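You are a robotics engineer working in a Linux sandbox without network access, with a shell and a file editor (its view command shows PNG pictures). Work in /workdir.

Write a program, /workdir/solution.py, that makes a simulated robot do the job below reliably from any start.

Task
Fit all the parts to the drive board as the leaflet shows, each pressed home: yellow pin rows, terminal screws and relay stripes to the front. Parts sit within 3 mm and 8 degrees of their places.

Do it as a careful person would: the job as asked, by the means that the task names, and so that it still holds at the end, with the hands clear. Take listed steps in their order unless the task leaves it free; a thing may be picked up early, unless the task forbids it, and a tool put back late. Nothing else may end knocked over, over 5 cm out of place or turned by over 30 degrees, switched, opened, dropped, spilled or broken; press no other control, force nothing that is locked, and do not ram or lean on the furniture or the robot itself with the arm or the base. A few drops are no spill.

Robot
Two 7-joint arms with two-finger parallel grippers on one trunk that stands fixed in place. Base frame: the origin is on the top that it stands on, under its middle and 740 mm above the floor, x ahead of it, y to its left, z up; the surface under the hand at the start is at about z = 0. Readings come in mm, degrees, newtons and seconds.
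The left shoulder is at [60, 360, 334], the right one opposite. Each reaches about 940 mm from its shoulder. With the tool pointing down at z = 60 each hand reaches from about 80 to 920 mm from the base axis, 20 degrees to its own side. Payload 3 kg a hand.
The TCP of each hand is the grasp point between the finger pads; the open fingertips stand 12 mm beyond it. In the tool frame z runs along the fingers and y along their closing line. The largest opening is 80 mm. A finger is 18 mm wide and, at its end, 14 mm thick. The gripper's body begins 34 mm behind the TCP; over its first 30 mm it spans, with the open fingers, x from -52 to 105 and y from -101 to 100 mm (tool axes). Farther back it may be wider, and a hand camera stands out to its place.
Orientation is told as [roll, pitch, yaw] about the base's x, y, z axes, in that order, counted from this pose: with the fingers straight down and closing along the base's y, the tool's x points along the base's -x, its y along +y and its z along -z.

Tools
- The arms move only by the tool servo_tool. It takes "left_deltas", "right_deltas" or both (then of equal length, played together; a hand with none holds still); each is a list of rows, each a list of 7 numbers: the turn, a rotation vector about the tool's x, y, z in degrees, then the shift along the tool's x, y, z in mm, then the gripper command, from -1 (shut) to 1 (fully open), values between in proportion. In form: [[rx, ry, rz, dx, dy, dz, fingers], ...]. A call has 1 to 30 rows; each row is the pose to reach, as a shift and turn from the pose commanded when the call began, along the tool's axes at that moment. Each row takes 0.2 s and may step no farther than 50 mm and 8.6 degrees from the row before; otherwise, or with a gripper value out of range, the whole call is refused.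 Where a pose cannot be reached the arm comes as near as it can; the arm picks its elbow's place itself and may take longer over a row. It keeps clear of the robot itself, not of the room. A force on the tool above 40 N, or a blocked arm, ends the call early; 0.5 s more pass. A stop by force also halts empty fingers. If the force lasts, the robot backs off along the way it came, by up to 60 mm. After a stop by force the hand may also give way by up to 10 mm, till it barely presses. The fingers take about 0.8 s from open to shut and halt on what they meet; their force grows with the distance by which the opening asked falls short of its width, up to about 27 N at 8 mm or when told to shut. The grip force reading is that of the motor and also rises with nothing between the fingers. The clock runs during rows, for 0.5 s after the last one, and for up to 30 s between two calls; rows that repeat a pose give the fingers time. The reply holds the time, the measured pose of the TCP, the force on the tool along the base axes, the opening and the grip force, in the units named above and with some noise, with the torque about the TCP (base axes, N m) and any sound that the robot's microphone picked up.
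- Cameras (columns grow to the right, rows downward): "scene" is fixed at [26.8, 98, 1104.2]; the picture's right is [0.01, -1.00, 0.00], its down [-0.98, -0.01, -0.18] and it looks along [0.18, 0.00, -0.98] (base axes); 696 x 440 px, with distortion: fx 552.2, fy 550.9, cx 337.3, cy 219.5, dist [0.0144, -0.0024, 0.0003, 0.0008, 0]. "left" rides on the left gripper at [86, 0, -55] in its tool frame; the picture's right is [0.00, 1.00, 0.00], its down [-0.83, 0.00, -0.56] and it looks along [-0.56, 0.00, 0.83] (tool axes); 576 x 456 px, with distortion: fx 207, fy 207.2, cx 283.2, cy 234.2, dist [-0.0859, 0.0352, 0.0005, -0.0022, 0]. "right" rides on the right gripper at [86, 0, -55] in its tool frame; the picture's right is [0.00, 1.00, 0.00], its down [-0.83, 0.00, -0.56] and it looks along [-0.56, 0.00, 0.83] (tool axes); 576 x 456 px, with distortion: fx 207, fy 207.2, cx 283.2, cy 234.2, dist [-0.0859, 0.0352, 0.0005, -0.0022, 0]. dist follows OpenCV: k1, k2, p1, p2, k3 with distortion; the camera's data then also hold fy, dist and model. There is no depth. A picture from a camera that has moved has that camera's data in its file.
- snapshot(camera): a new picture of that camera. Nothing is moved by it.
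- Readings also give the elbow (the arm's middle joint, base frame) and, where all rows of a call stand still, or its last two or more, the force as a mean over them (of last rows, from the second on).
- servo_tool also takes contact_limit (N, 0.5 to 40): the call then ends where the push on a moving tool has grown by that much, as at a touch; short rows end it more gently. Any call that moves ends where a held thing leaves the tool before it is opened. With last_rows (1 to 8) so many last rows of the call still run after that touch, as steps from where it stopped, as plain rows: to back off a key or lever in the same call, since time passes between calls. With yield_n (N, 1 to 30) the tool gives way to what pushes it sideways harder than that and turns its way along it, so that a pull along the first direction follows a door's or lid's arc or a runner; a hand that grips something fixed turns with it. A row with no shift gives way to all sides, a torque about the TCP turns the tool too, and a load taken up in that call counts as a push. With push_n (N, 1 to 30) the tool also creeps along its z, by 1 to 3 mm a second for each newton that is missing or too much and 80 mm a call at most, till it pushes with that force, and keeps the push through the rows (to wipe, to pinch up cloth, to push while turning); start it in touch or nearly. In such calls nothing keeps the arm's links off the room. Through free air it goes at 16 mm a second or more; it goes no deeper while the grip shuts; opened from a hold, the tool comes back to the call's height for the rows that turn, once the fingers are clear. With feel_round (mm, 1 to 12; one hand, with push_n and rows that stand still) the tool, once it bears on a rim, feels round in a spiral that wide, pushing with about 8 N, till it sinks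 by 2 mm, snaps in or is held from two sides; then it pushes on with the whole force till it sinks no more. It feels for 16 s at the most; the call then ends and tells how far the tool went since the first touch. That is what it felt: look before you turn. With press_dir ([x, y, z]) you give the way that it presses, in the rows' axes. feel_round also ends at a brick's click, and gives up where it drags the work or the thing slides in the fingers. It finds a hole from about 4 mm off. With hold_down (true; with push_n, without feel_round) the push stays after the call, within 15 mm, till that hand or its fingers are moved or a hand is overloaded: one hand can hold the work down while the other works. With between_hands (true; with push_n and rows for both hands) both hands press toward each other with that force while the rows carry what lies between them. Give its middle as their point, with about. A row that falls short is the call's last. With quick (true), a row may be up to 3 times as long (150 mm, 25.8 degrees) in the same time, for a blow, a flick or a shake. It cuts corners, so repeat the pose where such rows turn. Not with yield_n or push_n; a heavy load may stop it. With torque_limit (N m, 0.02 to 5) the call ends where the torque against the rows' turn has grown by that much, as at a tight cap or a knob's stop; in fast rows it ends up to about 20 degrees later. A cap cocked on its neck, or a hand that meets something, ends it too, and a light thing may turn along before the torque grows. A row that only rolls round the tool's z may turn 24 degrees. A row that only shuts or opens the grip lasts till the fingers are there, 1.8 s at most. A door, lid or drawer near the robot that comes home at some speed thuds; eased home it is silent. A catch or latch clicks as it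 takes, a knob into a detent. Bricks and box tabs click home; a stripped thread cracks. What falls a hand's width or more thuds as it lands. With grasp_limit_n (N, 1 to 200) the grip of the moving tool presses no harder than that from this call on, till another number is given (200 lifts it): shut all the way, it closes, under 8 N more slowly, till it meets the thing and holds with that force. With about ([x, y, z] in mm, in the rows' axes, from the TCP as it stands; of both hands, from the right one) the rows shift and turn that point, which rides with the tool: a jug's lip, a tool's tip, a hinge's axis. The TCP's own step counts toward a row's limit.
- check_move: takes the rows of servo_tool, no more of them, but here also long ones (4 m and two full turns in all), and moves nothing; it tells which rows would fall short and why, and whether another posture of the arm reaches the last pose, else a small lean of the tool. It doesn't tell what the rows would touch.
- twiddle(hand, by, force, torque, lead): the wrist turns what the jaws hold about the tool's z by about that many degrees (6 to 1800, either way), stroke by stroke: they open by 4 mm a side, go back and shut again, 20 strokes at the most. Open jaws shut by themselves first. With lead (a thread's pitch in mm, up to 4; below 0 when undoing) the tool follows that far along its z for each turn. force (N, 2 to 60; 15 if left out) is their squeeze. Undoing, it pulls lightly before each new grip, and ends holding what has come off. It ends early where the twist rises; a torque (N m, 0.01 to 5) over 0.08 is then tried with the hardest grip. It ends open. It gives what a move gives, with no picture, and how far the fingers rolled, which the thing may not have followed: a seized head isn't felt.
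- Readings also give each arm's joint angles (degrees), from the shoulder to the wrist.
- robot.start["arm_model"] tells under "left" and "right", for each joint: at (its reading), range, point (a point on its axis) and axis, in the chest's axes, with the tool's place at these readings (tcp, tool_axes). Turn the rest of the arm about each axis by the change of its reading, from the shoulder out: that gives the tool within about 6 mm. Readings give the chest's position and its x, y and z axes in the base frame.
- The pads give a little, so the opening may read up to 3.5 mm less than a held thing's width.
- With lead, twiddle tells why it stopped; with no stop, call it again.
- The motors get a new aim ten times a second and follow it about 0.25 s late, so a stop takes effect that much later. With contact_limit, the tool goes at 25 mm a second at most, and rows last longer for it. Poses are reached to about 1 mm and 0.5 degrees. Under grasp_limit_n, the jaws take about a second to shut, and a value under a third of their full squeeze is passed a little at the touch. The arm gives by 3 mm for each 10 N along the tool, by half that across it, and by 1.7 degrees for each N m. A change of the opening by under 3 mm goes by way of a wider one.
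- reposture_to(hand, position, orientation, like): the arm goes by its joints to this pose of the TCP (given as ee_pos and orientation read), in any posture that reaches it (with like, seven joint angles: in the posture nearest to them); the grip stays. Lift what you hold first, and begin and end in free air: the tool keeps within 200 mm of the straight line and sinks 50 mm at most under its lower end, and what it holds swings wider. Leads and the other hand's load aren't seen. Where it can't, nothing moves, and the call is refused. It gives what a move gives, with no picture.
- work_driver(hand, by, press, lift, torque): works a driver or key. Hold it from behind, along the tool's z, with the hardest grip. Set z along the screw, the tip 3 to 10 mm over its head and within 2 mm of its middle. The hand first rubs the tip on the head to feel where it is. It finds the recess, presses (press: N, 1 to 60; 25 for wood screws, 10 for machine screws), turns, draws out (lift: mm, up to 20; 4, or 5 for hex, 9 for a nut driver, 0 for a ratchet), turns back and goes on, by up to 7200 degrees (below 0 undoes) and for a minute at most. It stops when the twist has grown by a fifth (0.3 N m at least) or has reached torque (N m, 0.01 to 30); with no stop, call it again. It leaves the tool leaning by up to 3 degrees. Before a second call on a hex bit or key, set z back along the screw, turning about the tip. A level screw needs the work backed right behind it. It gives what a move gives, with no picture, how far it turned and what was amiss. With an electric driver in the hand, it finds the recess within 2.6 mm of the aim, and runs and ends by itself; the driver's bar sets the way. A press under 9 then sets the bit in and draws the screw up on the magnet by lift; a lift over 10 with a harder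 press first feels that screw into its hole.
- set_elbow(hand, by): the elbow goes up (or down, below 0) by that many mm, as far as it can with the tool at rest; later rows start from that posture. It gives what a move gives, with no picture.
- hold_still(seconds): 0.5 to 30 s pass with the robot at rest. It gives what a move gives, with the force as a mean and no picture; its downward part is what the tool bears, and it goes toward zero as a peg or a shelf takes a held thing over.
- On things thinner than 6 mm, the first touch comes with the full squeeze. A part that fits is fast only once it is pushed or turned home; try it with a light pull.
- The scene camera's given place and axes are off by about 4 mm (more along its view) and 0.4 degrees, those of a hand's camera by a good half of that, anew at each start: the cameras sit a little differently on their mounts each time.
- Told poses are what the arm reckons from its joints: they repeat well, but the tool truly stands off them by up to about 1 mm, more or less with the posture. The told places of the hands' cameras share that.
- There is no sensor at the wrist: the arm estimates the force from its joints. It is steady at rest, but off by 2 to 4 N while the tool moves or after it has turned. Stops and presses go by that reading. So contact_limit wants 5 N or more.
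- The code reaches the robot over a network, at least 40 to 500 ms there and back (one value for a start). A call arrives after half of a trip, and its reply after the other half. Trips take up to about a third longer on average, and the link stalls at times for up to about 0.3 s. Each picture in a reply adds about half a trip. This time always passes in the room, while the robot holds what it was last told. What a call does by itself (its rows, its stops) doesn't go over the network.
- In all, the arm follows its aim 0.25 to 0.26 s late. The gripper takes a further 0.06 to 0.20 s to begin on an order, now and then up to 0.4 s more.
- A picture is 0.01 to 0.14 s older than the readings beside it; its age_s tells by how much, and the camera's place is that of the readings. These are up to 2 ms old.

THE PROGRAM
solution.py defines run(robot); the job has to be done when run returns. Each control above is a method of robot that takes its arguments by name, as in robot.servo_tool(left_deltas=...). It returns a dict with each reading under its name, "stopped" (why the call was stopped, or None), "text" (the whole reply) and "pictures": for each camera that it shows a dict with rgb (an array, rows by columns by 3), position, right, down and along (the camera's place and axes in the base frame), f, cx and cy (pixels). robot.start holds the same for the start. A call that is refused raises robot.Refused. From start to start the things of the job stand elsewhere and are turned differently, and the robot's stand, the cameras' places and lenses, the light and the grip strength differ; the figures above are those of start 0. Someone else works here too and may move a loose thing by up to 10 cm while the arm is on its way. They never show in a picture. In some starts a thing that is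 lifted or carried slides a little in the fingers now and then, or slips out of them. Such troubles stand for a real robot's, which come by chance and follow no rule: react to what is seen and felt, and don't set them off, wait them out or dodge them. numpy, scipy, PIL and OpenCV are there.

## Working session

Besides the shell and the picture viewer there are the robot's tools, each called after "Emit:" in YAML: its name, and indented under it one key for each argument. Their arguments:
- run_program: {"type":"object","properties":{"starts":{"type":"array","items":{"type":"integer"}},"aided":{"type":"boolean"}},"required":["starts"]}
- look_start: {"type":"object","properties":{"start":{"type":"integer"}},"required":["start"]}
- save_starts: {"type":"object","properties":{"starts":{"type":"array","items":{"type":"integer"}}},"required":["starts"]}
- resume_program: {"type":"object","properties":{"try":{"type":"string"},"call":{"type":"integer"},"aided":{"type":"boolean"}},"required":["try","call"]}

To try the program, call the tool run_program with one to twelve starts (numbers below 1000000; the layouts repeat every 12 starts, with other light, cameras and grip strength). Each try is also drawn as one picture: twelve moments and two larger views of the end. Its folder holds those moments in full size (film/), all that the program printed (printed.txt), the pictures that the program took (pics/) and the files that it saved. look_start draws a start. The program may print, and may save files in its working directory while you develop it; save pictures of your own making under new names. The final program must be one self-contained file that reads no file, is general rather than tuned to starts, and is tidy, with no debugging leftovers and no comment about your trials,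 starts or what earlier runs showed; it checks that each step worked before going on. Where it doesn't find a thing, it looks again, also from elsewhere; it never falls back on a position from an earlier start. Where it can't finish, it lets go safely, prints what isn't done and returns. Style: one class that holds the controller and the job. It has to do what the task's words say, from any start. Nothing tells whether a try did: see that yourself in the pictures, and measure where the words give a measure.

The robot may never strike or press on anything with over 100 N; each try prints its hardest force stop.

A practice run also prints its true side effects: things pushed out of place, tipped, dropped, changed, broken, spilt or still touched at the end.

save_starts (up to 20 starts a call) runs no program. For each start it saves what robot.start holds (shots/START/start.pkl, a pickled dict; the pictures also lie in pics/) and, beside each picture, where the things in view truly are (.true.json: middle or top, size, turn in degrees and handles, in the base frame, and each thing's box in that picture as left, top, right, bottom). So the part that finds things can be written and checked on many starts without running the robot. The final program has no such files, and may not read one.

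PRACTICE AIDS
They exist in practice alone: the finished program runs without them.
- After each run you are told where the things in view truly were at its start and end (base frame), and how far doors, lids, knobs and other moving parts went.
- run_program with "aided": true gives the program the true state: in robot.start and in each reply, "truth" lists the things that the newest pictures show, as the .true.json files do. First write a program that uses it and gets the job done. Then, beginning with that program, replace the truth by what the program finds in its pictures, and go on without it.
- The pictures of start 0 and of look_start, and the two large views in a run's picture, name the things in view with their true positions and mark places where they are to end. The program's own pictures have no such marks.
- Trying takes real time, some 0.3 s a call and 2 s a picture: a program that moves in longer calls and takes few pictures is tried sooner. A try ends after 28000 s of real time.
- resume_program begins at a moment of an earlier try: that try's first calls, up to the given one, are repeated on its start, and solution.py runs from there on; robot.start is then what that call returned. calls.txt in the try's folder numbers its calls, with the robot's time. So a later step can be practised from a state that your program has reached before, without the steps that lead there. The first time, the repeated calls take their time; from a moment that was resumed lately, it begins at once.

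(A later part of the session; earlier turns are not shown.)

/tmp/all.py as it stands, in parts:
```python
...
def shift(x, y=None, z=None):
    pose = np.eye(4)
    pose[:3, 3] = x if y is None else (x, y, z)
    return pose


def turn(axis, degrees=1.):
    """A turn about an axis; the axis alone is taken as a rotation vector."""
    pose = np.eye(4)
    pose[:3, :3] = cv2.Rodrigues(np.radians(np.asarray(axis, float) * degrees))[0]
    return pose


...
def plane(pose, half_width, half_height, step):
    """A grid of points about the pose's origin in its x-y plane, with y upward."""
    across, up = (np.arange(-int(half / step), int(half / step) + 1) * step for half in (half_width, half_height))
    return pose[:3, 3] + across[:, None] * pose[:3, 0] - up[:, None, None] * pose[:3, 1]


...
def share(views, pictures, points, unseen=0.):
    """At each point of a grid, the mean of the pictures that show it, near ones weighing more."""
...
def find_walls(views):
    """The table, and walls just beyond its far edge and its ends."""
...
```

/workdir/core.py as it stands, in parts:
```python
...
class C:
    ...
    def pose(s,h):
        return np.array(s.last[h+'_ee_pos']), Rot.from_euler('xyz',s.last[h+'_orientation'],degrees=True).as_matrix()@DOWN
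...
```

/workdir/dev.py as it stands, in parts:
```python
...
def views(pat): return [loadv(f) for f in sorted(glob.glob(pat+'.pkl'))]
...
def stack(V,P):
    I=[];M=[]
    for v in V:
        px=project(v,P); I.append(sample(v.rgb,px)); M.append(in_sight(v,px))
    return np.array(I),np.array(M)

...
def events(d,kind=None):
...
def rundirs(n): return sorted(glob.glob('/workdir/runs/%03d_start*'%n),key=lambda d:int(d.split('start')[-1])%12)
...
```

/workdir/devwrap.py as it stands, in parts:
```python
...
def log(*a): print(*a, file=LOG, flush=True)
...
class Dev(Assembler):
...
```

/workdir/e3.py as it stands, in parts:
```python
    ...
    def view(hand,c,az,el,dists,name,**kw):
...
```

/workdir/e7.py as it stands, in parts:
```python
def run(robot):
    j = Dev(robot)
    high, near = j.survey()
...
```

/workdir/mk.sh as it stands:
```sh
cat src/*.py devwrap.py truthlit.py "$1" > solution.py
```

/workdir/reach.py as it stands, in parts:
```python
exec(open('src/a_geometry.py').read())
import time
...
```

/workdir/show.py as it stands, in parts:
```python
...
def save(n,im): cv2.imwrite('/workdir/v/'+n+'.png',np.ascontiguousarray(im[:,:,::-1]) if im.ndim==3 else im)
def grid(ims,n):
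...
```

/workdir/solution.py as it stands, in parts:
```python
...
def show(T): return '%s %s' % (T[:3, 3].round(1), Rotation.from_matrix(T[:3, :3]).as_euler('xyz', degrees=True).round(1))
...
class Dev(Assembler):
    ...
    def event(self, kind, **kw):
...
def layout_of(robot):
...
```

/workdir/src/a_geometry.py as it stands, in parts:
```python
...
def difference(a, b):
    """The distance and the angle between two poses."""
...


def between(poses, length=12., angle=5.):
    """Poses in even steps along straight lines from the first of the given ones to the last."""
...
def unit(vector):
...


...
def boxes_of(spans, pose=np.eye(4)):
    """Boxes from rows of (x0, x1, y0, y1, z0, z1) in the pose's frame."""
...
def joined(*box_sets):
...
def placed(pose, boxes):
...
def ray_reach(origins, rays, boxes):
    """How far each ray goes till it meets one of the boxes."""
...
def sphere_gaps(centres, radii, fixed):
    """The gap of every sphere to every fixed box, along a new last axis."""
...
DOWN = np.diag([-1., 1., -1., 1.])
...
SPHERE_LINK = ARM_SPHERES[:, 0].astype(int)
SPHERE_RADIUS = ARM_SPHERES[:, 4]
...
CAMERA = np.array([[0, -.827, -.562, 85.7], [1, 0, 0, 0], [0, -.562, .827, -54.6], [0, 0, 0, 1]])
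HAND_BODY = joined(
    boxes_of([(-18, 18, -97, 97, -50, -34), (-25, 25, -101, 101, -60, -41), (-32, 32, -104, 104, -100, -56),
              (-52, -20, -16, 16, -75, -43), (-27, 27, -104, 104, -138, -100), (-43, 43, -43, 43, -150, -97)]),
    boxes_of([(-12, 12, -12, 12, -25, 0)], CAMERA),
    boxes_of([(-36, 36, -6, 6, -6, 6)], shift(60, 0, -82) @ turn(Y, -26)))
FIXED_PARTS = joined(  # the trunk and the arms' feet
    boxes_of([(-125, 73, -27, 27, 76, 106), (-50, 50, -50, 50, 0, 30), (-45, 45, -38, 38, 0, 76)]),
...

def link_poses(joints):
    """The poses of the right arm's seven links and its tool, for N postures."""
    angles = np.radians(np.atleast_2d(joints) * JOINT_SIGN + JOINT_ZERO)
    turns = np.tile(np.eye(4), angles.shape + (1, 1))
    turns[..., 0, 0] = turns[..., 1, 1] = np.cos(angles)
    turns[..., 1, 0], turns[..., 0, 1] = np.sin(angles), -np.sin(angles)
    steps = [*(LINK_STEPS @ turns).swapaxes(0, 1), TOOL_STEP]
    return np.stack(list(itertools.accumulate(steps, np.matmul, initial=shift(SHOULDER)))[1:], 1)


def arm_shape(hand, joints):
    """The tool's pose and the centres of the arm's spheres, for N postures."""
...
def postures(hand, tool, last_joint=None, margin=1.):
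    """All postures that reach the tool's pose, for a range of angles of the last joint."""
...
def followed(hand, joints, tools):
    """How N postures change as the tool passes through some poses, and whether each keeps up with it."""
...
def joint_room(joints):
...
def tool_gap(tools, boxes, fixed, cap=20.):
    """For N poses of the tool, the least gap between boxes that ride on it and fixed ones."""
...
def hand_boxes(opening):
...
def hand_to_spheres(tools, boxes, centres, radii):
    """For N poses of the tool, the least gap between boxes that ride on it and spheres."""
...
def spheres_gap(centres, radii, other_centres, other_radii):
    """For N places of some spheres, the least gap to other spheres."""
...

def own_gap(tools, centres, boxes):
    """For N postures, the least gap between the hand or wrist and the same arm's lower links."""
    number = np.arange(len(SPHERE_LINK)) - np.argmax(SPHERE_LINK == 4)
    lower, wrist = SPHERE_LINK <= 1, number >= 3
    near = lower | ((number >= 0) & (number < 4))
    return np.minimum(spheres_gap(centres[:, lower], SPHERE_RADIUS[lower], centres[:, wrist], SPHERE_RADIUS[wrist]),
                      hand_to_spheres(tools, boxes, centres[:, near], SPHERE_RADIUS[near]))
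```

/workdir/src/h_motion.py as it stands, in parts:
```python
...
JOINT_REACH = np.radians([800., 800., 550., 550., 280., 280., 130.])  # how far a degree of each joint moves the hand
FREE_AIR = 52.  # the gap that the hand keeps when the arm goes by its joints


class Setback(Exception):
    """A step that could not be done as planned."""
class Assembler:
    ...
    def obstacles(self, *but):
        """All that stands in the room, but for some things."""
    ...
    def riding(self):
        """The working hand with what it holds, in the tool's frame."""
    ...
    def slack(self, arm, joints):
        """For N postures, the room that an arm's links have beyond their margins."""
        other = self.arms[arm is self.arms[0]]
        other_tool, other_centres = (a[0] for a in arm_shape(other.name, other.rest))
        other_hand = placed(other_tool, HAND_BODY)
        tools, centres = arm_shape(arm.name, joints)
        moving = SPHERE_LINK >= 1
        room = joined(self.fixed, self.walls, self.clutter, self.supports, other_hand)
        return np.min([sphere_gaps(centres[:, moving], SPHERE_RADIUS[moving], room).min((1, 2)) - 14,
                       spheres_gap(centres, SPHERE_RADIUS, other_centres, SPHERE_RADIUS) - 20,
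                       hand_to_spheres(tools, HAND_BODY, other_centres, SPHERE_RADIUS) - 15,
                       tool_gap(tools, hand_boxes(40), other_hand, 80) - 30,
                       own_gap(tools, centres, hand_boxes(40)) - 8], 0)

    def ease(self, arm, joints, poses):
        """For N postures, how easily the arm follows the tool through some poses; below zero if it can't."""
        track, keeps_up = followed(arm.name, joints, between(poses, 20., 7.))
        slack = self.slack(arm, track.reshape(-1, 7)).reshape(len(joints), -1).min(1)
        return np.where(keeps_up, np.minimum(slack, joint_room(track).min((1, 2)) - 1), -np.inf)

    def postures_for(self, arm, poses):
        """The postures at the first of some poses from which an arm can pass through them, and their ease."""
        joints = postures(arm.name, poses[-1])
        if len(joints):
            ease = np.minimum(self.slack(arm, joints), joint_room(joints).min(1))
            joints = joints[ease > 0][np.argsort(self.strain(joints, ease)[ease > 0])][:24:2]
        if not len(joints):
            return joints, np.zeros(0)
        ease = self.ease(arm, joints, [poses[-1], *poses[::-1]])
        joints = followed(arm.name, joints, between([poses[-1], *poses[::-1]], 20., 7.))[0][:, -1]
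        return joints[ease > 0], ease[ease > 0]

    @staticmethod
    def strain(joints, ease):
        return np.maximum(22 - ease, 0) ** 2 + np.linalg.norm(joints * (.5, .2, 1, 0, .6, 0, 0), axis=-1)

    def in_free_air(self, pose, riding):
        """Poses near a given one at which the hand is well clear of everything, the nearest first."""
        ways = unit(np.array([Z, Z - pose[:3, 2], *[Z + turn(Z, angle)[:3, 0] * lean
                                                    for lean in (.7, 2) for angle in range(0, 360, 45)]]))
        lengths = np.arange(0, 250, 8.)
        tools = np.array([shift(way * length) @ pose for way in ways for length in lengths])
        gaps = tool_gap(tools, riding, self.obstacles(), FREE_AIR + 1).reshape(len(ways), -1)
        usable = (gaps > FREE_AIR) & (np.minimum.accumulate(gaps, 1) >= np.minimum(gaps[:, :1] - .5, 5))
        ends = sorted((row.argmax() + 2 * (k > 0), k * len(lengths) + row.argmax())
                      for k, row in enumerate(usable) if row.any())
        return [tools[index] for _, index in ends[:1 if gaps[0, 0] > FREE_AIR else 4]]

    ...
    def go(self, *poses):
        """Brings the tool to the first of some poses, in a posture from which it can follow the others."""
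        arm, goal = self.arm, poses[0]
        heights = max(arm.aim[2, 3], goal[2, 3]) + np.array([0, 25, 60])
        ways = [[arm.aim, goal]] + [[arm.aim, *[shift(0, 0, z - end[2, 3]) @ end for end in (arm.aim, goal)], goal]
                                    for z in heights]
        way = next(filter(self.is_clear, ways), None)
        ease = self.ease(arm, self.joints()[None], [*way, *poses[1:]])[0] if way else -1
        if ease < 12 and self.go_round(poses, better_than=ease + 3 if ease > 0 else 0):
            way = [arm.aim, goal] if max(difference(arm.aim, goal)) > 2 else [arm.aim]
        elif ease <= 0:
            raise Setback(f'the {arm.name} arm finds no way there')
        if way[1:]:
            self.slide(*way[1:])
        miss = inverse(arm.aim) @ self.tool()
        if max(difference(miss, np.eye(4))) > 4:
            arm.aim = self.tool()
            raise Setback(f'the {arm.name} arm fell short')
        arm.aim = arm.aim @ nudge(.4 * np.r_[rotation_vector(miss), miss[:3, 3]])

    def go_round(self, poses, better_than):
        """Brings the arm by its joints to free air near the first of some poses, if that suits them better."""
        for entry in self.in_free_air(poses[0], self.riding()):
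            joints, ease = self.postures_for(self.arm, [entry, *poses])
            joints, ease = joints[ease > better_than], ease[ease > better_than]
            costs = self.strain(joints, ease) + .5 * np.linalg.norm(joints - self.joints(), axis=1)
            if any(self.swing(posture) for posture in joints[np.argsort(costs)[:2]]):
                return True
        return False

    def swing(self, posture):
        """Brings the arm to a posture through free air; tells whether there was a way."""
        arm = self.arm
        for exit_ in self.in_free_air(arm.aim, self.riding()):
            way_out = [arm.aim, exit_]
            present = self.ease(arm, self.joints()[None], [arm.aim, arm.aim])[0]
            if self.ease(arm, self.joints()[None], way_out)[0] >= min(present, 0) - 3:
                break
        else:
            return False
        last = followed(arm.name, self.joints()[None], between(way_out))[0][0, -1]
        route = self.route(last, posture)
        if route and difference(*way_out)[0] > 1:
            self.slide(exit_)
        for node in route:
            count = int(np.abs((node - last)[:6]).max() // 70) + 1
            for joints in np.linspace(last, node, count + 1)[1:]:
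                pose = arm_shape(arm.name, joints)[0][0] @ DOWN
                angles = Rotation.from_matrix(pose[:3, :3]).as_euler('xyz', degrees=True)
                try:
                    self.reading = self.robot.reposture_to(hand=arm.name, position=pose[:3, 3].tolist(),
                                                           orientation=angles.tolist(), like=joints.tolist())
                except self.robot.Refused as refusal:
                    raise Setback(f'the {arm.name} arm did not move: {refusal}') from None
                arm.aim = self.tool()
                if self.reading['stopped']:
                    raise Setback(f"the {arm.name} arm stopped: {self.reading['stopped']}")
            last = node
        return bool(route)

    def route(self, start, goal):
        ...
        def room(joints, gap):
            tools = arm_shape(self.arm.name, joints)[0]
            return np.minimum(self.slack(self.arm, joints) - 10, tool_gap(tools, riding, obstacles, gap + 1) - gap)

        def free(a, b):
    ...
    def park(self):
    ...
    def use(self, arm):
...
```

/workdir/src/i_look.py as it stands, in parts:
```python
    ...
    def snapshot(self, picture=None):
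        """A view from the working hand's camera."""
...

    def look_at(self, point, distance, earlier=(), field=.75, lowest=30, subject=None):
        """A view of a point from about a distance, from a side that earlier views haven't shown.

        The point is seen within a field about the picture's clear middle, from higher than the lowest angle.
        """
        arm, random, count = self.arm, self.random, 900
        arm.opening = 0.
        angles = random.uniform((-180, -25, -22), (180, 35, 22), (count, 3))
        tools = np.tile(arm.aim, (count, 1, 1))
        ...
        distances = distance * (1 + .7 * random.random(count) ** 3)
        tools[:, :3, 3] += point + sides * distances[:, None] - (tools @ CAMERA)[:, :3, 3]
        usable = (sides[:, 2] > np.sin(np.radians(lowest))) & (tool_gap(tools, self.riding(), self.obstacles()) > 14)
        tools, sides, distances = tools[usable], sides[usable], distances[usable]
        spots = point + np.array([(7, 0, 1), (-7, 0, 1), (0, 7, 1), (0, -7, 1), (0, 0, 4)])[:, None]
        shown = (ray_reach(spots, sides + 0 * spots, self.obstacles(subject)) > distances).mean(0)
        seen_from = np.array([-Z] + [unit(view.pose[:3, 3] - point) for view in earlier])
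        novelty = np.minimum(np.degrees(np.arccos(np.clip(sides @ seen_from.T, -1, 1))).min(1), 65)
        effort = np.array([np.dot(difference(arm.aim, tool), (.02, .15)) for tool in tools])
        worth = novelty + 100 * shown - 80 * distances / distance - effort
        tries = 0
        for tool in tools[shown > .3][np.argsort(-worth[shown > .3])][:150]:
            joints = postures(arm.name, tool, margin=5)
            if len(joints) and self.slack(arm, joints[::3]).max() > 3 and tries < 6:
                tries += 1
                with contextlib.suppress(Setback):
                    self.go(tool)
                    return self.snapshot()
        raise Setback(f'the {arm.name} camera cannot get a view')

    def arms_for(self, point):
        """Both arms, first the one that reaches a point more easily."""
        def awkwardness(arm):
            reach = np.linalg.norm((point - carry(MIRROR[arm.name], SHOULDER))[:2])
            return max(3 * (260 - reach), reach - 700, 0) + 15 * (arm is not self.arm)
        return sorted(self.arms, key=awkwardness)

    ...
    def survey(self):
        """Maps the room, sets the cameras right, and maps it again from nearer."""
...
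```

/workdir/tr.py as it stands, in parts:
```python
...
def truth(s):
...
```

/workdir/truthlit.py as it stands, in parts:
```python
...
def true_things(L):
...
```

View /workdir/start0/pics/000_scene.png

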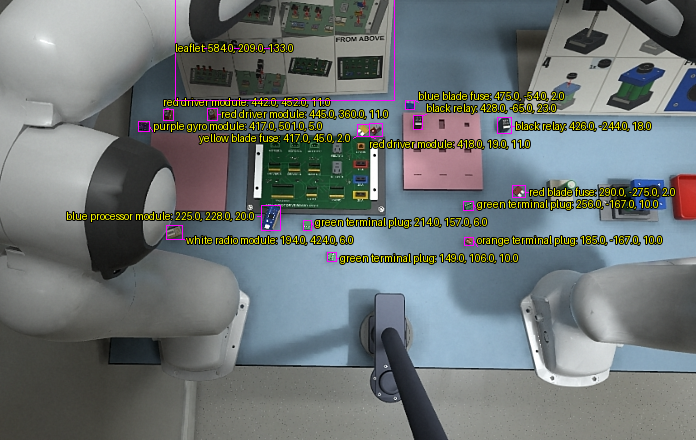

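```bash
cd /workdir
for d in runs/010_start1 runs/010_start2; do cat $d/log.txt 2>/dev/null | grep -E "^(ROW|PUSH|TRUTH)" | cut -c1-210; done; ls runs/009_start1 | head -30; grep -i -E "feel|push" runs/009_start1/log.txt | cut -c1-300 | head
```

```text
ROW -2 -3:(-3.2 -1.5 -0.6)8 -2:(-2.4 -2.6 -2.8)1 -1:(-1.2 -0.0 -1.4)5 0:(-0.2 -0.3 -1.3)7 1:(0.9 -2.3 -3.4)1 2:(2.2 -1.3 -0.6)8 3:(2.7 -1.1 -0.6)8 14.7
ROW 2 -3:(-4.5 2.3 -3.2)0 -2:(-2.7 2.3 -3.2)1 -1:(-1.8 2.3 -2.8)0 0:(-1.2 2.2 -3.4)1 1:(0.1 2.2 -3.2)1 2:(0.5 2.3 -3.4)1 3:(1.8 2.3 -2.8)2 14.7
ROW -1 -3:(-3.8 -0.2 -0.5)12 -2:(-3.1 -0.5 -0.8)12 -1:(-1.8 -0.2 -1.6)7 0:(-0.5 -0.3 -1.4)5 1:(0.1 -0.2 -1.9)7 2:(0.7 -0.3 -1.2)7 3:(2.0 -0.6 -0.6)8 14.7
ROW 1 -3:(-4.2 1.0 -0.3)12 -2:(-2.7 2.2 -1.6)2 -1:(-1.5 0.1 -1.4)9 0:(-0.8 0.4 -1.6)5 1:(0.2 0.1 -1.7)7 2:(0.8 0.2 -1.6)8 3:(2.1 1.1 -0.6)11 14.7
ROW 0 -3:(-4.1 0.6 -0.4)8 -2:(-3.0 0.8 -0.6)11 -1:(-1.8 0.1 -1.3)8 0:(-1.3 0.2 -1.6)7 1:(-0.2 0.2 -1.5)8 2:(0.6 0.3 -1.6)8 3:(1.6 0.8 -0.6)8 14.7
PUSH [-1.2   0.16 -1.8 ] [-6.3, -2.4, 8.5] 14.7 []
PUSH [-0.8  -0.07 -2.6 ] [-7.2, -3.3, 9.4] 14.7 []
PUSH [-0.7  -0.07 -3.1 ] [-7.5, -2.8, 10.6] 14.7 []
PUSH [-0.9   0.13 -4.9 ] [-7.5, -1.9, 9.2] 14.7 []
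PUSH [-0.6   0.03 -5.9 ] [-7.7, -2.3, 9.3] 14.7 []
PUSH [-0.6   0.03 -6.1 ] [-7.9, -2.4, 11.6] 14.7 []
PUSH [-0.6   0.03 -6.1 ] [-8.5, -2.6, 15.8] 14.7 []
PUSH [-0.56  0.03 -6.1 ] [-9.1, -2.7, 19.5] 14.7 []
PUSH [-0.53  0.03 -6.1 ] [-9.9, -2.7, 22.9] 14.7 []
PUSH [-0.53  0.03 -6.1 ] [-10.4, -2.9, 26.6] 14.7 []
PUSH [-0.53  0.03 -6.1 ] [-11.1, -3.2, 30.1] 14.7 []
TRUTH [328.  224.   48.3] [{'name': 'red driver module', 'centre': [328.0, 225.0, 35.0], 'size': [21.0, 15.0, 22.0], 'yaw': -90.0, 'tilt': 2, 'foot_top_z': [24.0, 47.0]}]
TRUTH [{'name': 'red driver module', 'centre': [328.0, 224.0, 35.0], 'size': [21.0, 15.0, 22.0], 'yaw': -90.0, 'tilt': 2, 'foot_top_z': [24.0, 47.0]}]
ROW -2 -3:(-3.2 -1.7 -0.1)5 -2:(-2.3 -2.1 -0.1)4 -1:(-0.3 -0.4 -0.8)4 0:(-0.0 -1.3 -1.0)3 1:(0.7 -0.2 -1.6)0 2:(2.3 -0.3 -1.5)2 3:(2.5 -1.5 -0.8)3 11.6
ROW 2 -3:(-3.2 2.4 -0.1)5 -2:(-2.1 2.2 -0.1)5 -1:(-1.5 1.7 -0.1)7 0:(0.2 2.2 -0.3)7 1:(0.7 1.9 -0.4)5 2:(1.8 2.4 -0.1)6 3:(2.5 2.1 -0.2)5 11.6
ROW -1 -3:(-3.2 -1.1 0.0)4 -2:(-2.7 -1.7 -0.2)6 -1:(-0.1 -0.3 -1.1)5 0:(-0.0 -0.3 -1.1)2 1:(0.8 -0.2 -1.7)3 2:(1.8 -0.4 -1.5)4 3:(2.1 -0.4 -1.3)3 11.6
ROW 1 -3:(-3.2 0.8 -0.1)5 -2:(-2.2 1.2 -0.2)6 -1:(-1.5 0.7 -0.3)5 0:(-0.1 0.0 -1.2)6 1:(0.7 -0.2 -1.9)2 2:(1.7 -0.1 -1.9)1 3:(2.1 -0.1 -1.6)3 11.6
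ROW 0 -3:(-2.7 -0.0 0.1)4 -2:(-2.1 -0.1 -0.2)5 -1:(-0.4 -0.1 -0.9)6 0:(-0.2 0.1 -1.1)5 1:(0.8 -0.0 -1.8)2 2:(1.7 -0.1 -1.8)3 3:(2.1 -0.1 -1.4)2 11.6
PUSH [-0.1  -0.02 -1.3 ] [4.3, -0.7, 7.1] 11.6 []
PUSH [ 0.2  -0.12 -1.6 ] [3.8, -1.1, 9.3] 11.6 []
PUSH [ 0.64 -0.12 -2.9 ] [2.0, -0.9, 8.1] 11.6 []
PUSH [ 0.64 -0.12 -3.1 ] [2.1, -1.0, 7.7] 11.6 []
PUSH [ 0.7  -0.12 -3.6 ] [0.5, 0.3, 9.6] 11.6 []
PUSH [ 0.7  -0.12 -3.8 ] [0.3, 0.6, 9.7] 11.6 []
PUSH [ 0.7  -0.12 -6.  ] [-0.6, 0.7, 10.0] 11.6 []
PUSH [ 0.74 -0.12 -7.3 ] [0.0, -1.0, 10.2] 11.6 []
PUSH [ 0.7  -0.22 -8.1 ] [-0.1, 0.4, 11.8] 11.6 []
PUSH [ 0.7  -0.22 -8.1 ] [-0.3, 0.0, 13.4] 11.6 []
PUSH [ 0.7  -0.18 -8.2 ] [-0.6, -0.9, 15.8] 11.6 []
PUSH [ 0.7  -0.18 -8.2 ] [-0.8, -1.7, 18.2] 11.6 []
TRUTH [374.  144.   51.5] [{'name': 'green terminal plug', 'centre': [374.0, 144.0, 32.0], 'size': [15.0, 12.0, 20.0], 'yaw': -91.0, 'tilt': 0, 'foot_top_z': [22.0, 42.0]}]
TRUTH [{'name': 'green terminal plug', 'centre': [374.0, 144.0, 32.0], 'size': [15.0, 12.0, 20.0], 'yaw': -91.0, 'tilt': 0, 'foot_top_z': [22.0, 42.0]}]
calls.txt
film
film.png
j0_in.pkl
j0_open.pkl
j0_out.pkl
j0_over.pkl
j0_probe.pkl
j0_shut.pkl
j0_up.pkl
log.txt
pics
printed.txt
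solution.py
```

```bash
cd /workdir && cat > a.py <<'E'
from dev import *
ims=[]
for d in rundirs(13):
    e=events(d,'survey')[0]; V=e.near
    print(len(V),[v.pose[:3,3].round() for v in V])
    c=e.board[:3,3]
    P=plane(shift(c[0]-10,c[1]-20,6)@turn(Z,-90),500,300,1.)
    im=np.stack([share(V,[v.rgb[...,k] for v in V],P) for k in range(3)],-1)
    ims.append((255*(im/255)**.7).astype(np.uint8))
save('a',grid(ims,1))
E
python3 a.py
```

```text
14 [array([281.,  77., 227.]), array([437.,  64., 225.]), array([285., 234., 225.]), array([268., 407., 227.]), array([104., 250., 226.]), array([ 95.,  82., 225.]), array([119., -80., 226.]), array([278., -89., 227.]), array([431., -80., 227.]), array([ 440., -258.,  226.]), array([ 268., -267.,  230.]), array([ 104., -269.,  231.]), array([449., 252., 229.]), array([446., 394., 240.])]
12 [array([227., 339., 231.]), array([230., 177., 229.]), array([401., 161., 230.]), array([402.,   3., 229.]), array([241.,  -3., 229.]), array([ 72.,  -0., 230.]), array([ 69., 173., 230.]), array([230., 493., 227.]), array([379., 486., 227.]), array([389., 642., 225.]), array([236., 643., 226.]), array([ 50., 649., 226.])]
```

View /workdir/v/a.png

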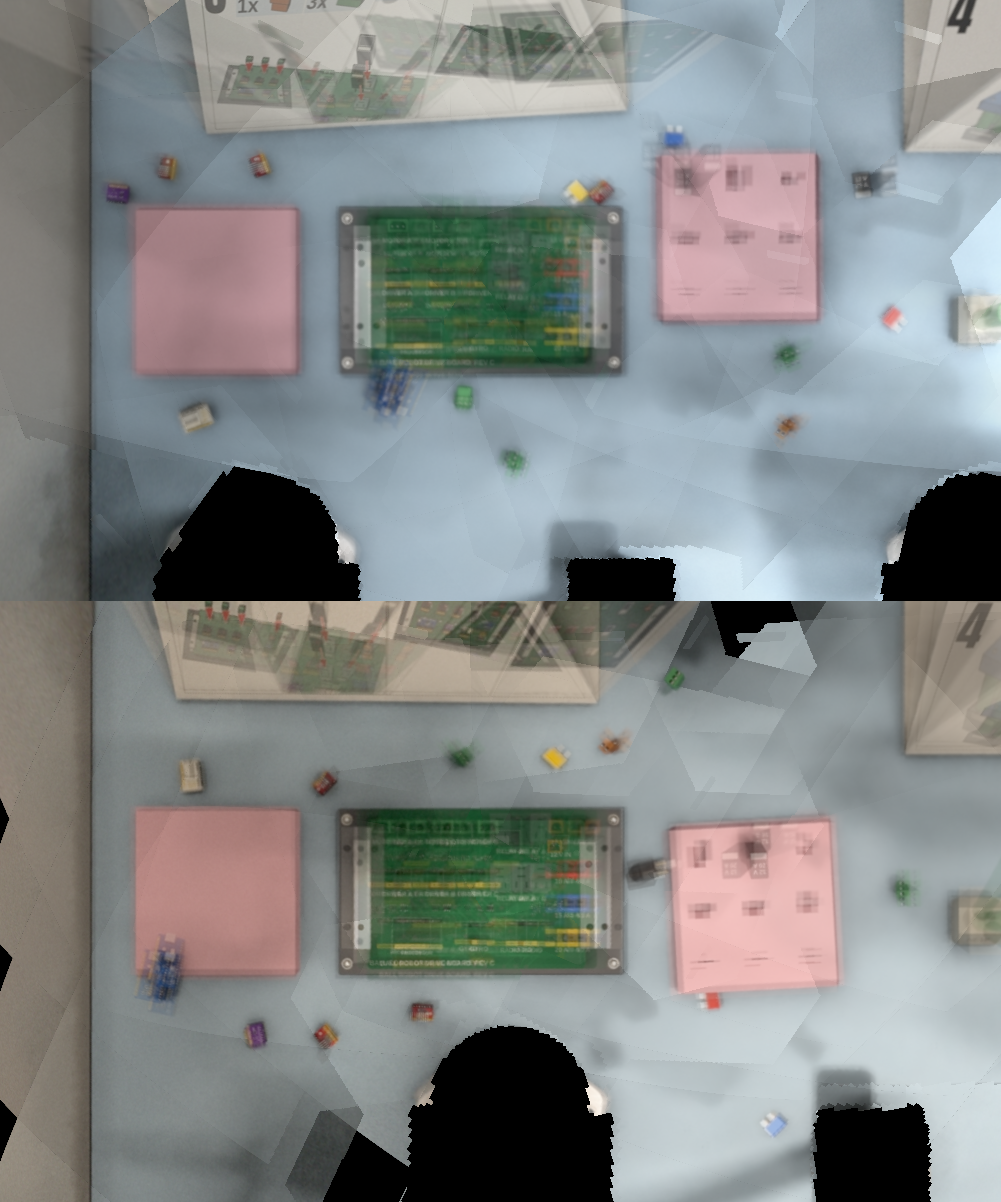

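```bash
cd /workdir && cat > ed.py <<'E'
import sys
def rep(f,a,b,n=1):
    s=open('/workdir/'+f).read()
    assert s.count(a)>=1 and (n==0 or s.count(a)==n),(f,a[:60],s.count(a))
    open('/workdir/'+f,'w').write(s.replace(a,b))
def swap(f,start,end,new):
    "replace from start up to (not including) end"
    s=open('/workdir/'+f).read(); i=s.index(start); j=s.index(end,i+1) if end else len(s)
    open('/workdir/'+f,'w').write(s[:i]+new+s[j:])
E
cat > a.py <<'E'
from ed import *
G,M,L='src/a_geometry.py','src/h_motion.py','src/i_look.py'
swap(G,'FIXED_PARTS = ','\n\ndef link_poses','''ARM_FEET = boxes_of([row for side in (360, -360) for row in ((-95, 45, side - 96, side + 96, 0, 40),
                                                             (-80, 60, side - 68, side + 68, 0, 140))])
TRUNK = joined(boxes_of([(-125, 73, -27, 27, 76, 106), (-50, 50, -50, 50, 0, 30), (-45, 45, -38, 38, 0, 76)]),
               boxes_of([(-19, 19, -19, 19, 0, 1200)], shift(0, 0, 100) @ turn(Y, -14)))
FIXED_PARTS = joined(TRUNK, ARM_FEET)
''')
swap(G,'def own_gap',None,'''def own_gap(tools, centres):
    """For N postures, the least gap between the hand or wrist and the same arm's lower links."""
    number = np.arange(len(SPHERE_LINK)) - np.argmax(SPHERE_LINK == 4)
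    lower, wrist = SPHERE_LINK <= 1, number >= 3
    near = lower | ((number >= 0) & (number < 4))
    return np.minimum(spheres_gap(centres[:, lower], SPHERE_RADIUS[lower], centres[:, wrist], SPHERE_RADIUS[wrist] - 5),
                      hand_to_spheres(tools, HAND_BODY, centres[:, near], SPHERE_RADIUS[near]))


def strain(joints, ease):
    """How awkward N postures are, given the room that each has."""
    twist = np.maximum(np.abs(joints[:, [0, 2, 4]]) - (90, 60, 70), 0).sum(1)
    return np.maximum(20 - ease, 0) ** 2 / 3 + np.linalg.norm(joints * (.2, .1, .4, 0, .3, 0, 0), axis=1) + twist
''')
rep(M,'''FREE_AIR = 52.  # the gap that the hand keeps when the arm goes by its joints
''','''FREE_AIR = 52.  # the gap that the hand keeps when the arm goes by its joints
BODY_GAP = 38.  # the gap that the robot keeps to itself
''')
swap(M,'        other_hand = placed(other_tool','    def in_free_air','''        tools, centres = arm_shape(arm.name, joints)
        links = centres[:, SPHERE_LINK >= 1], SPHERE_RADIUS[SPHERE_LINK >= 1]
        body = joined(placed(other_tool, HAND_BODY), ARM_FEET)
        to_body = np.min([sphere_gaps(*links, body).min((1, 2)), tool_gap(tools, HAND_BODY, body, 60) + 12,
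                          spheres_gap(*links, other_centres, SPHERE_RADIUS), own_gap(tools, centres),
                          hand_to_spheres(tools, HAND_BODY, other_centres, SPHERE_RADIUS)], 0)
        to_room = sphere_gaps(*links, joined(self.fixed, self.walls, self.clutter, self.supports)).min((1, 2))
        return np.minimum(to_body - BODY_GAP, to_room - 14)

    def ease(self, arm, joints, poses):
        """For N postures, how easily the arm follows the tool through some poses, and the postures it ends in.

        The ease is below zero where it can't follow.
        """
        track, keeps_up = followed(arm.name, joints, between(poses, 20., 7.))
        slack = self.slack(arm, track.reshape(-1, 7)).reshape(len(joints), -1).min(1)
        return np.where(keeps_up, np.minimum(slack, joint_room(track).min((1, 2)) - 1), -99), track[:, -1]

    def postures_at(self, arm, pose):
        """The postures in which an arm can hold a pose and the effort of each, the easiest first."""
        joints = postures(arm.name, pose)
        joints = joints[::len(joints) // 60 + 1]
        ease = np.minimum(self.slack(arm, joints), joint_room(joints).min(1)) if len(joints) else np.zeros(0)
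        joints, ease = joints[ease > 0], ease[ease > 0]
        effort = strain(joints, ease) + .25 * np.linalg.norm(joints - self.reading[arm.name + '_joint angles'], axis=1)
        return joints[np.argsort(effort)], np.sort(effort)

    def effort(self, arm, pose):
        return self.postures_at(arm, pose)[1].min(initial=np.inf)

    def postures_for(self, arm, poses):
        """The postures from which an arm can pass through some poses and the strain of each, the easiest first."""
        ends = self.postures_at(arm, poses[-1])[0]
        ends = np.concatenate([ends[:3], ends[3:30:3]])
        if not len(ends):
            return ends, np.zeros(0)
        ease, joints = self.ease(arm, ends, [poses[-1], *poses[::-1]])
        joints, strains = joints[ease > 0], strain(ends, ease)[ease > 0]
        return joints[np.argsort(strains)], np.sort(strains)

''')
swap(M,'        ease = self.ease(arm, self.joints()[None], [*way','        if way[1:]:','''        present = np.inf
        if way:
            ease, end = self.ease(arm, self.joints()[None], [*way, *poses[1:]])
            present = strain(end, ease)[0] if ease[0] > 0 else np.inf
        if present > 45 and self.go_round(poses, easier_than=present - 35):
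            way = [arm.aim, goal] if max(difference(arm.aim, goal)) > 2 else [arm.aim]
        elif present == np.inf:
            raise Setback(f'the {arm.name} arm finds no way there')
''')
swap(M,'    def go_round','    def swing','''    def go_round(self, poses, easier_than):
        """Brings the arm by its joints to free air near the first of some poses, if that suits them better."""
        for entry in self.in_free_air(poses[0], self.riding()):
            joints, strains = self.postures_for(self.arm, [entry, *poses])
            if any(self.swing(posture) for posture in joints[strains < easier_than][:2]):
                return True
        return False

''')
swap(M,'        for exit_ in self.in_free_air','        route = self.route','''        present = self.ease(arm, self.joints()[None], [arm.aim, arm.aim])[0][0]
        for exit_ in self.in_free_air(arm.aim, self.riding()):
            (ease,), (last,) = self.ease(arm, self.joints()[None], [arm.aim, exit_])
            if ease >= min(present, 0) - 5:
                break
        else:
            return False
''')
rep(M,'if route and difference(*way_out)[0] > 1:','if route and difference(arm.aim, exit_)[0] > 1:')
rep(M,'''            return np.minimum(self.slack(self.arm, joints) - 10, tool_gap(tools, riding, obstacles, gap + 1) - gap)
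''','''            return np.min([self.slack(self.arm, joints) - 8, tool_gap(tools, riding, obstacles, gap + 1) - gap,
                           -100 * tools[:, 2, 2]], 0)
''')
swap(L,'        effort = np.array([np.dot','        raise Setback(f\'the {arm.name} camera cannot get','''        worth = np.where(shown > .3, novelty + 100 * shown - 80 * distances / distance, -np.inf)
        choices = []
        for index in np.argsort(-worth)[:min(250, (shown > .3).sum())]:
            cost = .4 * self.effort(arm, tools[index]) - worth[index]
            choices += [(cost, index)] * bool(cost < np.inf)
            if len(choices) == 40:
                break
        for _, index in sorted(choices)[:6]:
            with contextlib.suppress(Setback):
                self.go(tools[index])
                return self.snapshot()
''')
E
python3 a.py && sh mk.sh e7.py && cat > e9.py <<'E'
def run(robot):
    j = Dev(robot); j.walls=find_walls(0)
    for j.arm in j.arms: j.park()
    j.things = true_things(4); left = list(j.things)
    for t in left:
        log('PART', t.truth); views = []
        for k in range(3):
            try:
                j.use(j.arms_for(t.middle)[0]); views.append(j.look_at(np.maximum(t.middle,(-999,-999,4)), 85, views, subject=t))
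            except Setback: pass
E
sh mk.sh e9.py; time python3 mock.py 4 > /tmp/o.txt; grep -c repos /tmp/o.txt; grep -c servo /tmp/o.txt; grep -c SETB /tmp/o.txt; head -50 /tmp/o.txt | cut -c1-110
```

```text
35
59
2
  #1 servo l 2 [66.7, 639.0, 358.7] [-0.0, -0.0, -0.0] [-88, -53, 0, 158, 0, 74, -88] dq 0.0 F [0.0, 0.0, 0.0]
  #2 repos l 0 [379.1, 543.2, 533.2] [-3.0, -2.2, -8.4] [-34, -33, 2, 121, 5, 92, -41] dq 0.0 F [0.0, 0.0, 0.0
  #3 repos l 0 [478.5, 360.0, 662.4] [0.0, 0.0, -0.0] [0, -15, 0, 85, 0, 110, 0] dq 0.0 F [0.0, 0.0, 0.0] w 80
  #4 servo r 3 [574.0, 27.8, 349.5] [-0.1, 0.2, 0.1] [31, 16, 7, 94, -2, 70, 38] dq 0.0 F [0.0, 0.0, 0.0] w 80
  #5 repos r 0 [571.6, -28.8, 446.3] [-2.0, 1.0, -3.4] [27, 10, 7, 88, -2, 84, 38] dq 0.0 F [0.0, 0.0, 0.0] w 
  #6 repos r 0 [478.5, -360.0, 662.4] [-0.0, 0.0, 0.0] [0, -15, 0, 85, 0, 110, 0] dq 0.0 F [0.0, 0.0, 0.0] w 8
PART {'name': 'blue processor module', 'centre': [189.0, 699.0, 21.0], 'size': [46.0, 25.0, 13.0], 'yaw': 167.
  #7 servo l 25 [272.3, 681.0, 49.5] [-0.0, -0.0, 0.0] [-25, 16, -24, 156, 32, 12, -80] dq 0.0 F [0.0, 0.0, 0.
  #9 servo l 16 [237.9, 637.5, 40.1] [-13.5, -13.9, -90.5] [-36, 14, -18, 155, 2, 31, -149] dq 0.0 F [0.0, 0.0
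  #11 servo l 3 [154.2, 660.4, 49.3] [-13.5, -13.9, -90.5] [-41, 11, -27, 159, -6, 29, -155] dq 0.0 F [0.0, 0.
PART {'name': 'purple gyro module', 'centre': [127.0, 614.0, 5.0], 'size': [21.0, 18.0, 10.0], 'yaw': -168.0, 
  #13 servo l 11 [83.9, 606.9, 65.3] [0.5, -32.6, -156.9] [-44, 3, -30, 166, -38, 40, -196] dq 0.0 F [0.0, 0.0
  #15 servo l 1 [83.9, 606.9, 89.3] [0.5, -32.6, -156.9] [-43, -4, -31, 167, -38, 46, -196] dq 0.0 F [0.0, 0.0
  #16 repos l 0 [139.4, 584.0, 83.8] [-5.2, -26.0, -84.2] [-59, -3, -14, 167, 6, 42, -164] dq 0.0 F [0.0, 0.0,
  #17 repos l 0 [184.1, 601.4, 86.4] [-14.3, -27.5, -9.1] [-74, -3, 2, 168, 50, 39, -131] dq 0.0 F [0.0, 0.0, 
  #18 servo l 1 [184.1, 615.1, 66.8] [-14.2, -27.5, -9.1] [-74, 4, 1, 164, 53, 37, -135] dq 0.0 F [0.0, 0.0, 0
  #20 servo l 1 [184.1, 601.3, 86.4] [-14.2, -27.5, -9.1] [-74, -3, 1, 168, 50, 39, -131] dq 0.0 F [0.0, 0.0, 
  #21 repos l 0 [123.9, 653.1, 75.5] [-12.7, -10.2, 84.8] [-53, 2, -15, 166, 97, 10, -80] dq 0.0 F [0.0, 0.0, 
  #22 repos l 0 [119.5, 681.2, 94.2] [16.9, -19.1, 92.1] [-35, 16, -14, 156, 106, -22, -61] dq 0.0 F [0.0, 0.0
  #23 servo l 2 [119.5, 681.2, 62.2] [16.8, -19.1, 92.1] [-27, 22, -20, 162, 81, -18, -31] dq 0.0 F [0.0, 0.0,
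PART {'name': 'white radio module', 'centre': [385.0, 678.0, 6.0], 'size': [30.0, 20.0, 13.0], 'yaw': -174.0, 
  #25 servo l 15 [440.6, 662.4, 38.1] [5.1, -11.3, 7.9] [-33, 25, 1, 143, 37, -1, -61] dq 0.0 F [0.0, 0.0, 0.0
  #27 servo l 21 [378.8, 611.9, 51.7] [-18.6, -16.0, -108.9] [-43, 21, 7, 137, -12, 46, -138] dq 0.0 F [0.0, 0
  #29 servo l 3 [332.0, 644.1, 31.7] [-12.5, -14.7, -97.1] [-51, 21, 4, 143, -5, 36, -140] dq 0.0 F [0.0, 0.0,
PART {'name': 'red driver module', 'centre': [378.0, 545.0, 11.0], 'size': [21.0, 15.0, 22.0], 'yaw': 135.0, '
  #31 servo l 9 [414.2, 480.6, 33.6] [-12.5, -14.7, -97.1] [-38, 19, 16, 147, 2, 33, -123] dq 0.0 F [0.0, 0.0,
  #33 servo l 4 [327.8, 511.6, 34.4] [-12.5, -14.7, -97.1] [-44, 13, 12, 158, 1, 28, -132] dq 0.0 F [0.0, 0.0,
  #35 servo l 19 [460.4, 508.4, 32.2] [-8.3, 2.4, 2.2] [-26, 21, 5, 146, 16, 19, -34] dq 0.0 F [0.0, 0.0, 0.0]
PART {'name': 'green terminal plug', 'centre': [271.0, -31.0, 10.0], 'size': [15.0, 12.0, 20.0], 'yaw': 5.0, '
  #37 servo l 21 [338.1, -25.3, 35.2] [-8.3, 2.4, 2.2] [41, 24, 13, 143, 12, 8, 43] dq 0.0 F [0.0, 0.0, 0.0] w
  #39 servo l 27 [238.2, -89.2, 46.0] [-15.0, -21.4, -152.3] [3, 50, 56, 127, -30, 45, -75] dq 0.0 F [0.0, 0.0
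  #41 servo l 4 [233.4, -36.0, 54.7] [-20.7, -29.9, -130.9] [-13, 50, 60, 140, -22, 36, -72] dq 0.0 F [0.0, 0.
PART {'name': 'red driver module', 'centre': [150.0, 448.0, 11.0], 'size': [21.0, 15.0, 22.0], 'yaw': -93.0, '
  #43 servo l 2 [233.4, -36.0, 94.7] [-20.7, -29.9, -130.9] [-19, 47, 68, 141, -19, 40, -71] dq 0.0 F [0.0, 0.
  #44 repos l 0 [467.4, 252.2, 533.5] [16.5, 4.9, -4.9] [-2, -19, 19, 108, -9, 98, 10] dq 0.0 F [0.0, 0.0, 0.0
  #45 repos l 0 [478.5, 360.0, 662.4] [0.0, 0.0, -0.0] [0, -15, 0, 85, 0, 110, 0] dq 0.0 F [0.0, 0.0, 0.0] w 0
  #46 repos r 0 [533.5, -18.3, 504.9] [-4.6, 6.0, 30.1] [18, 11, 22, 79, -8, 98, 9] dq 0.0 F [0.0, 0.0, 0.0] w
  #47 repos r 0 [263.8, 443.5, 87.7] [19.9, -17.7, 48.2] [41, 78, 56, 65, -62, 40, 45] dq 0.0 F [0.0, 0.0, 0.0
  #48 servo r 2 [236.2, 443.5, 48.4] [19.9, -17.7, 48.1] [44, 81, 54, 65, -64, 36, 48] dq 0.0 F [0.0, 0.0, 0.0
SETBACK the right camera cannot get a view
SETBACK the right camera cannot get a view
PART {'name': 'green terminal plug', 'centre': [403.0, 409.0, 10.0], 'size': [15.0, 12.0, 20.0], 'yaw': 36.0, 
  #50 servo r 1 [236.2, 443.5, 72.4] [19.9, -17.7, 48.1] [43, 78, 55, 67, -64, 38, 49] dq 0.0 F [0.0, 0.0, 0.0
  #51 repos r 0 [488.3, 216.0, 301.9] [-10.0, -4.5, 43.3] [28, 37, 38, 79, -34, 73, 28] dq 0.0 F [0.0, 0.0, 0.
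  #52 repos r 0 [448.9, -96.0, 545.4] [-8.6, 12.7, 25.5] [14, -5, 21, 90, -5, 108, 8] dq 0.0 F [0.0, 0.0, 0.0]
  #53 repos r 0 [478.5, -360.0, 662.4] [-0.0, 0.0, 0.0] [0, -15, 0, 85, 0, 110, 0] dq 0.0 F [0.0, 0.0, 0.0] w 
  #54 servo l 21 [484.0, 393.8, 38.9] [-0.0, 0.0, -0.0] [-2, 19, -2, 150, 3, 11, -7] dq 0.0 F [0.0, 0.0, 0.0] 
  #56 servo l 5 [480.1, 422.7, 28.9] [2.4, -5.8, -29.0] [-16, 22, 5, 152, -7, 0, -34] dq 0.0 F [0.0, 0.0, 0.0]
  #58 servo l 28 [367.1, 380.3, 48.7] [-2.0, -29.8, 178.8] [-64, 26, 55, 149, -35, 52, -157] dq 0.0 F [0.0, 0.
PART {'name': 'red driver module', 'centre': [125.0, 544.0, 11.0], 'size': [21.0, 15.0, 22.0], 'yaw': 39.0, 't
real	0m13.868s
user	0m13.596s
sys	0m0.164s
```

```bash
cd /workdir && cat > a.py <<'E'
from ed import *
G,M,L='src/a_geometry.py','src/h_motion.py','src/i_look.py'
swap(L,'    def look_at','    def arms_for','''    def viewpoints(self, point, distance, earlier, field, lowest, subject):
        """Free poses of the tool whose camera shows a point, each with its worth, the best first."""
        random, count = self.random, 1200
        angles = random.uniform((-180, -25, -25), (180, 38, 25), (count, 3))
        tools = np.tile(self.arm.aim, (count, 1, 1))
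        tools[200:, :3, :3] = Rotation.from_euler('ZYX', angles[200:] * (1, -1, 1), True).as_matrix() @ DOWN[:3, :3]
        rays = unit(np.c_[random.uniform(-field, field, (count, 2)) * (1, .5) - (0, .3), np.ones(count)])
        sides = -np.einsum('nij,nj->ni', (tools @ CAMERA)[:, :3, :3], rays)
        distances = distance * (1 + .7 * random.random(count) ** 3)
        tools[:, :3, 3] += point + sides * distances[:, None] - (tools @ CAMERA)[:, :3, 3]
        usable = (sides[:, 2] > np.sin(np.radians(lowest))) & (tool_gap(tools, hand_boxes(0), self.obstacles()) > 14)
        tools, sides, distances = tools[usable], sides[usable], distances[usable]
        spots = point + np.array([(7, 0, 1), (-7, 0, 1), (0, 7, 1), (0, -7, 1), (0, 0, 4)])[:, None]
        shown = (ray_reach(spots, sides + 0 * spots, self.obstacles(subject)) > distances).mean(0)
        seen_from = np.array([-Z] + [unit(view.pose[:3, 3] - point) for view in earlier])
        novelty = np.minimum(np.degrees(np.arccos(np.clip(sides @ seen_from.T, -1, 1))).min(1), 65)
        worth = novelty + 100 * shown - 80 * distances / distance
        return [(tools[index], worth[index]) for index in np.argsort(-worth) if shown[index] > .3]

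    def look_at(self, point, distance, earlier=(), field=.75, lowest=30, subject=None, arms=None):
        """A view of a point from about a distance, from a side that earlier views haven't shown.

        The point is seen within a field about the picture's clear middle, from higher than the lowest angle.
        """
        viewpoints, choices = self.viewpoints(point, distance, earlier, field, lowest, subject), []
        for arm in arms or [self.arm]:
            costs = ((.4 * self.effort(arm, tool) + 12 * (arm is not self.arm) - worth, arm, tool)
                     for tool, worth in viewpoints)
            choices += itertools.islice((choice for choice in costs if choice[0] < np.inf), 40)
        for _, arm, tool in sorted(choices, key=lambda choice: choice[0])[:8]:
            with contextlib.suppress(Setback):
                self.use(arm)
                arm.opening = 0.
                self.go(tool)
                return self.snapshot()
        raise Setback('no camera can get a view')

''')
E
python3 a.py
cat > e7.py <<'E'
def run(robot):
    j = Dev(robot)
    high, near = j.survey()
    log('board', show(j.board), [(show(a.frame), show(a.mount), np.mean(a.offsets,0)) for a in j.arms])
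    j.event('survey', high=high, near=near)
    j.things = true_things(layout_of(robot)); left = list(j.things)
    while left:
        t = left.pop(np.argmin([np.linalg.norm(t.middle - j.arm.aim[:3, 3]) for t in left]))
        log('PART', t.truth); views = []
        for k in range(4):
            try: views.append(j.look_at(np.maximum(t.middle,(-999,-999,4)), 85, views, subject=t, arms=j.arms))
            except Setback: pass
        now=[u for u in j.robot.truth if u['name']==t.truth['name']]
        j.event('part', views=views, truth=t.truth, now=now)
E
sh mk.sh e7.py; python3 -m pyflakes solution.py 2>&1 | head; sed -i 's/j.use(j.arms_for(t.middle)\[0\]); //; s/subject=t/subject=t,arms=j.arms/' e9.py; sh mk.sh e9.py; time python3 mock.py 4 > /tmp/o.txt; grep -c repos /tmp/o.txt; grep -c servo /tmp/o.txt; grep -c SETB /tmp/o.txt; sh mk.sh e7.py
```

```text
python3.13: No module named pyflakes
42
62
0
real	0m22.838s
user	0m22.701s
sys	0m0.120s
```

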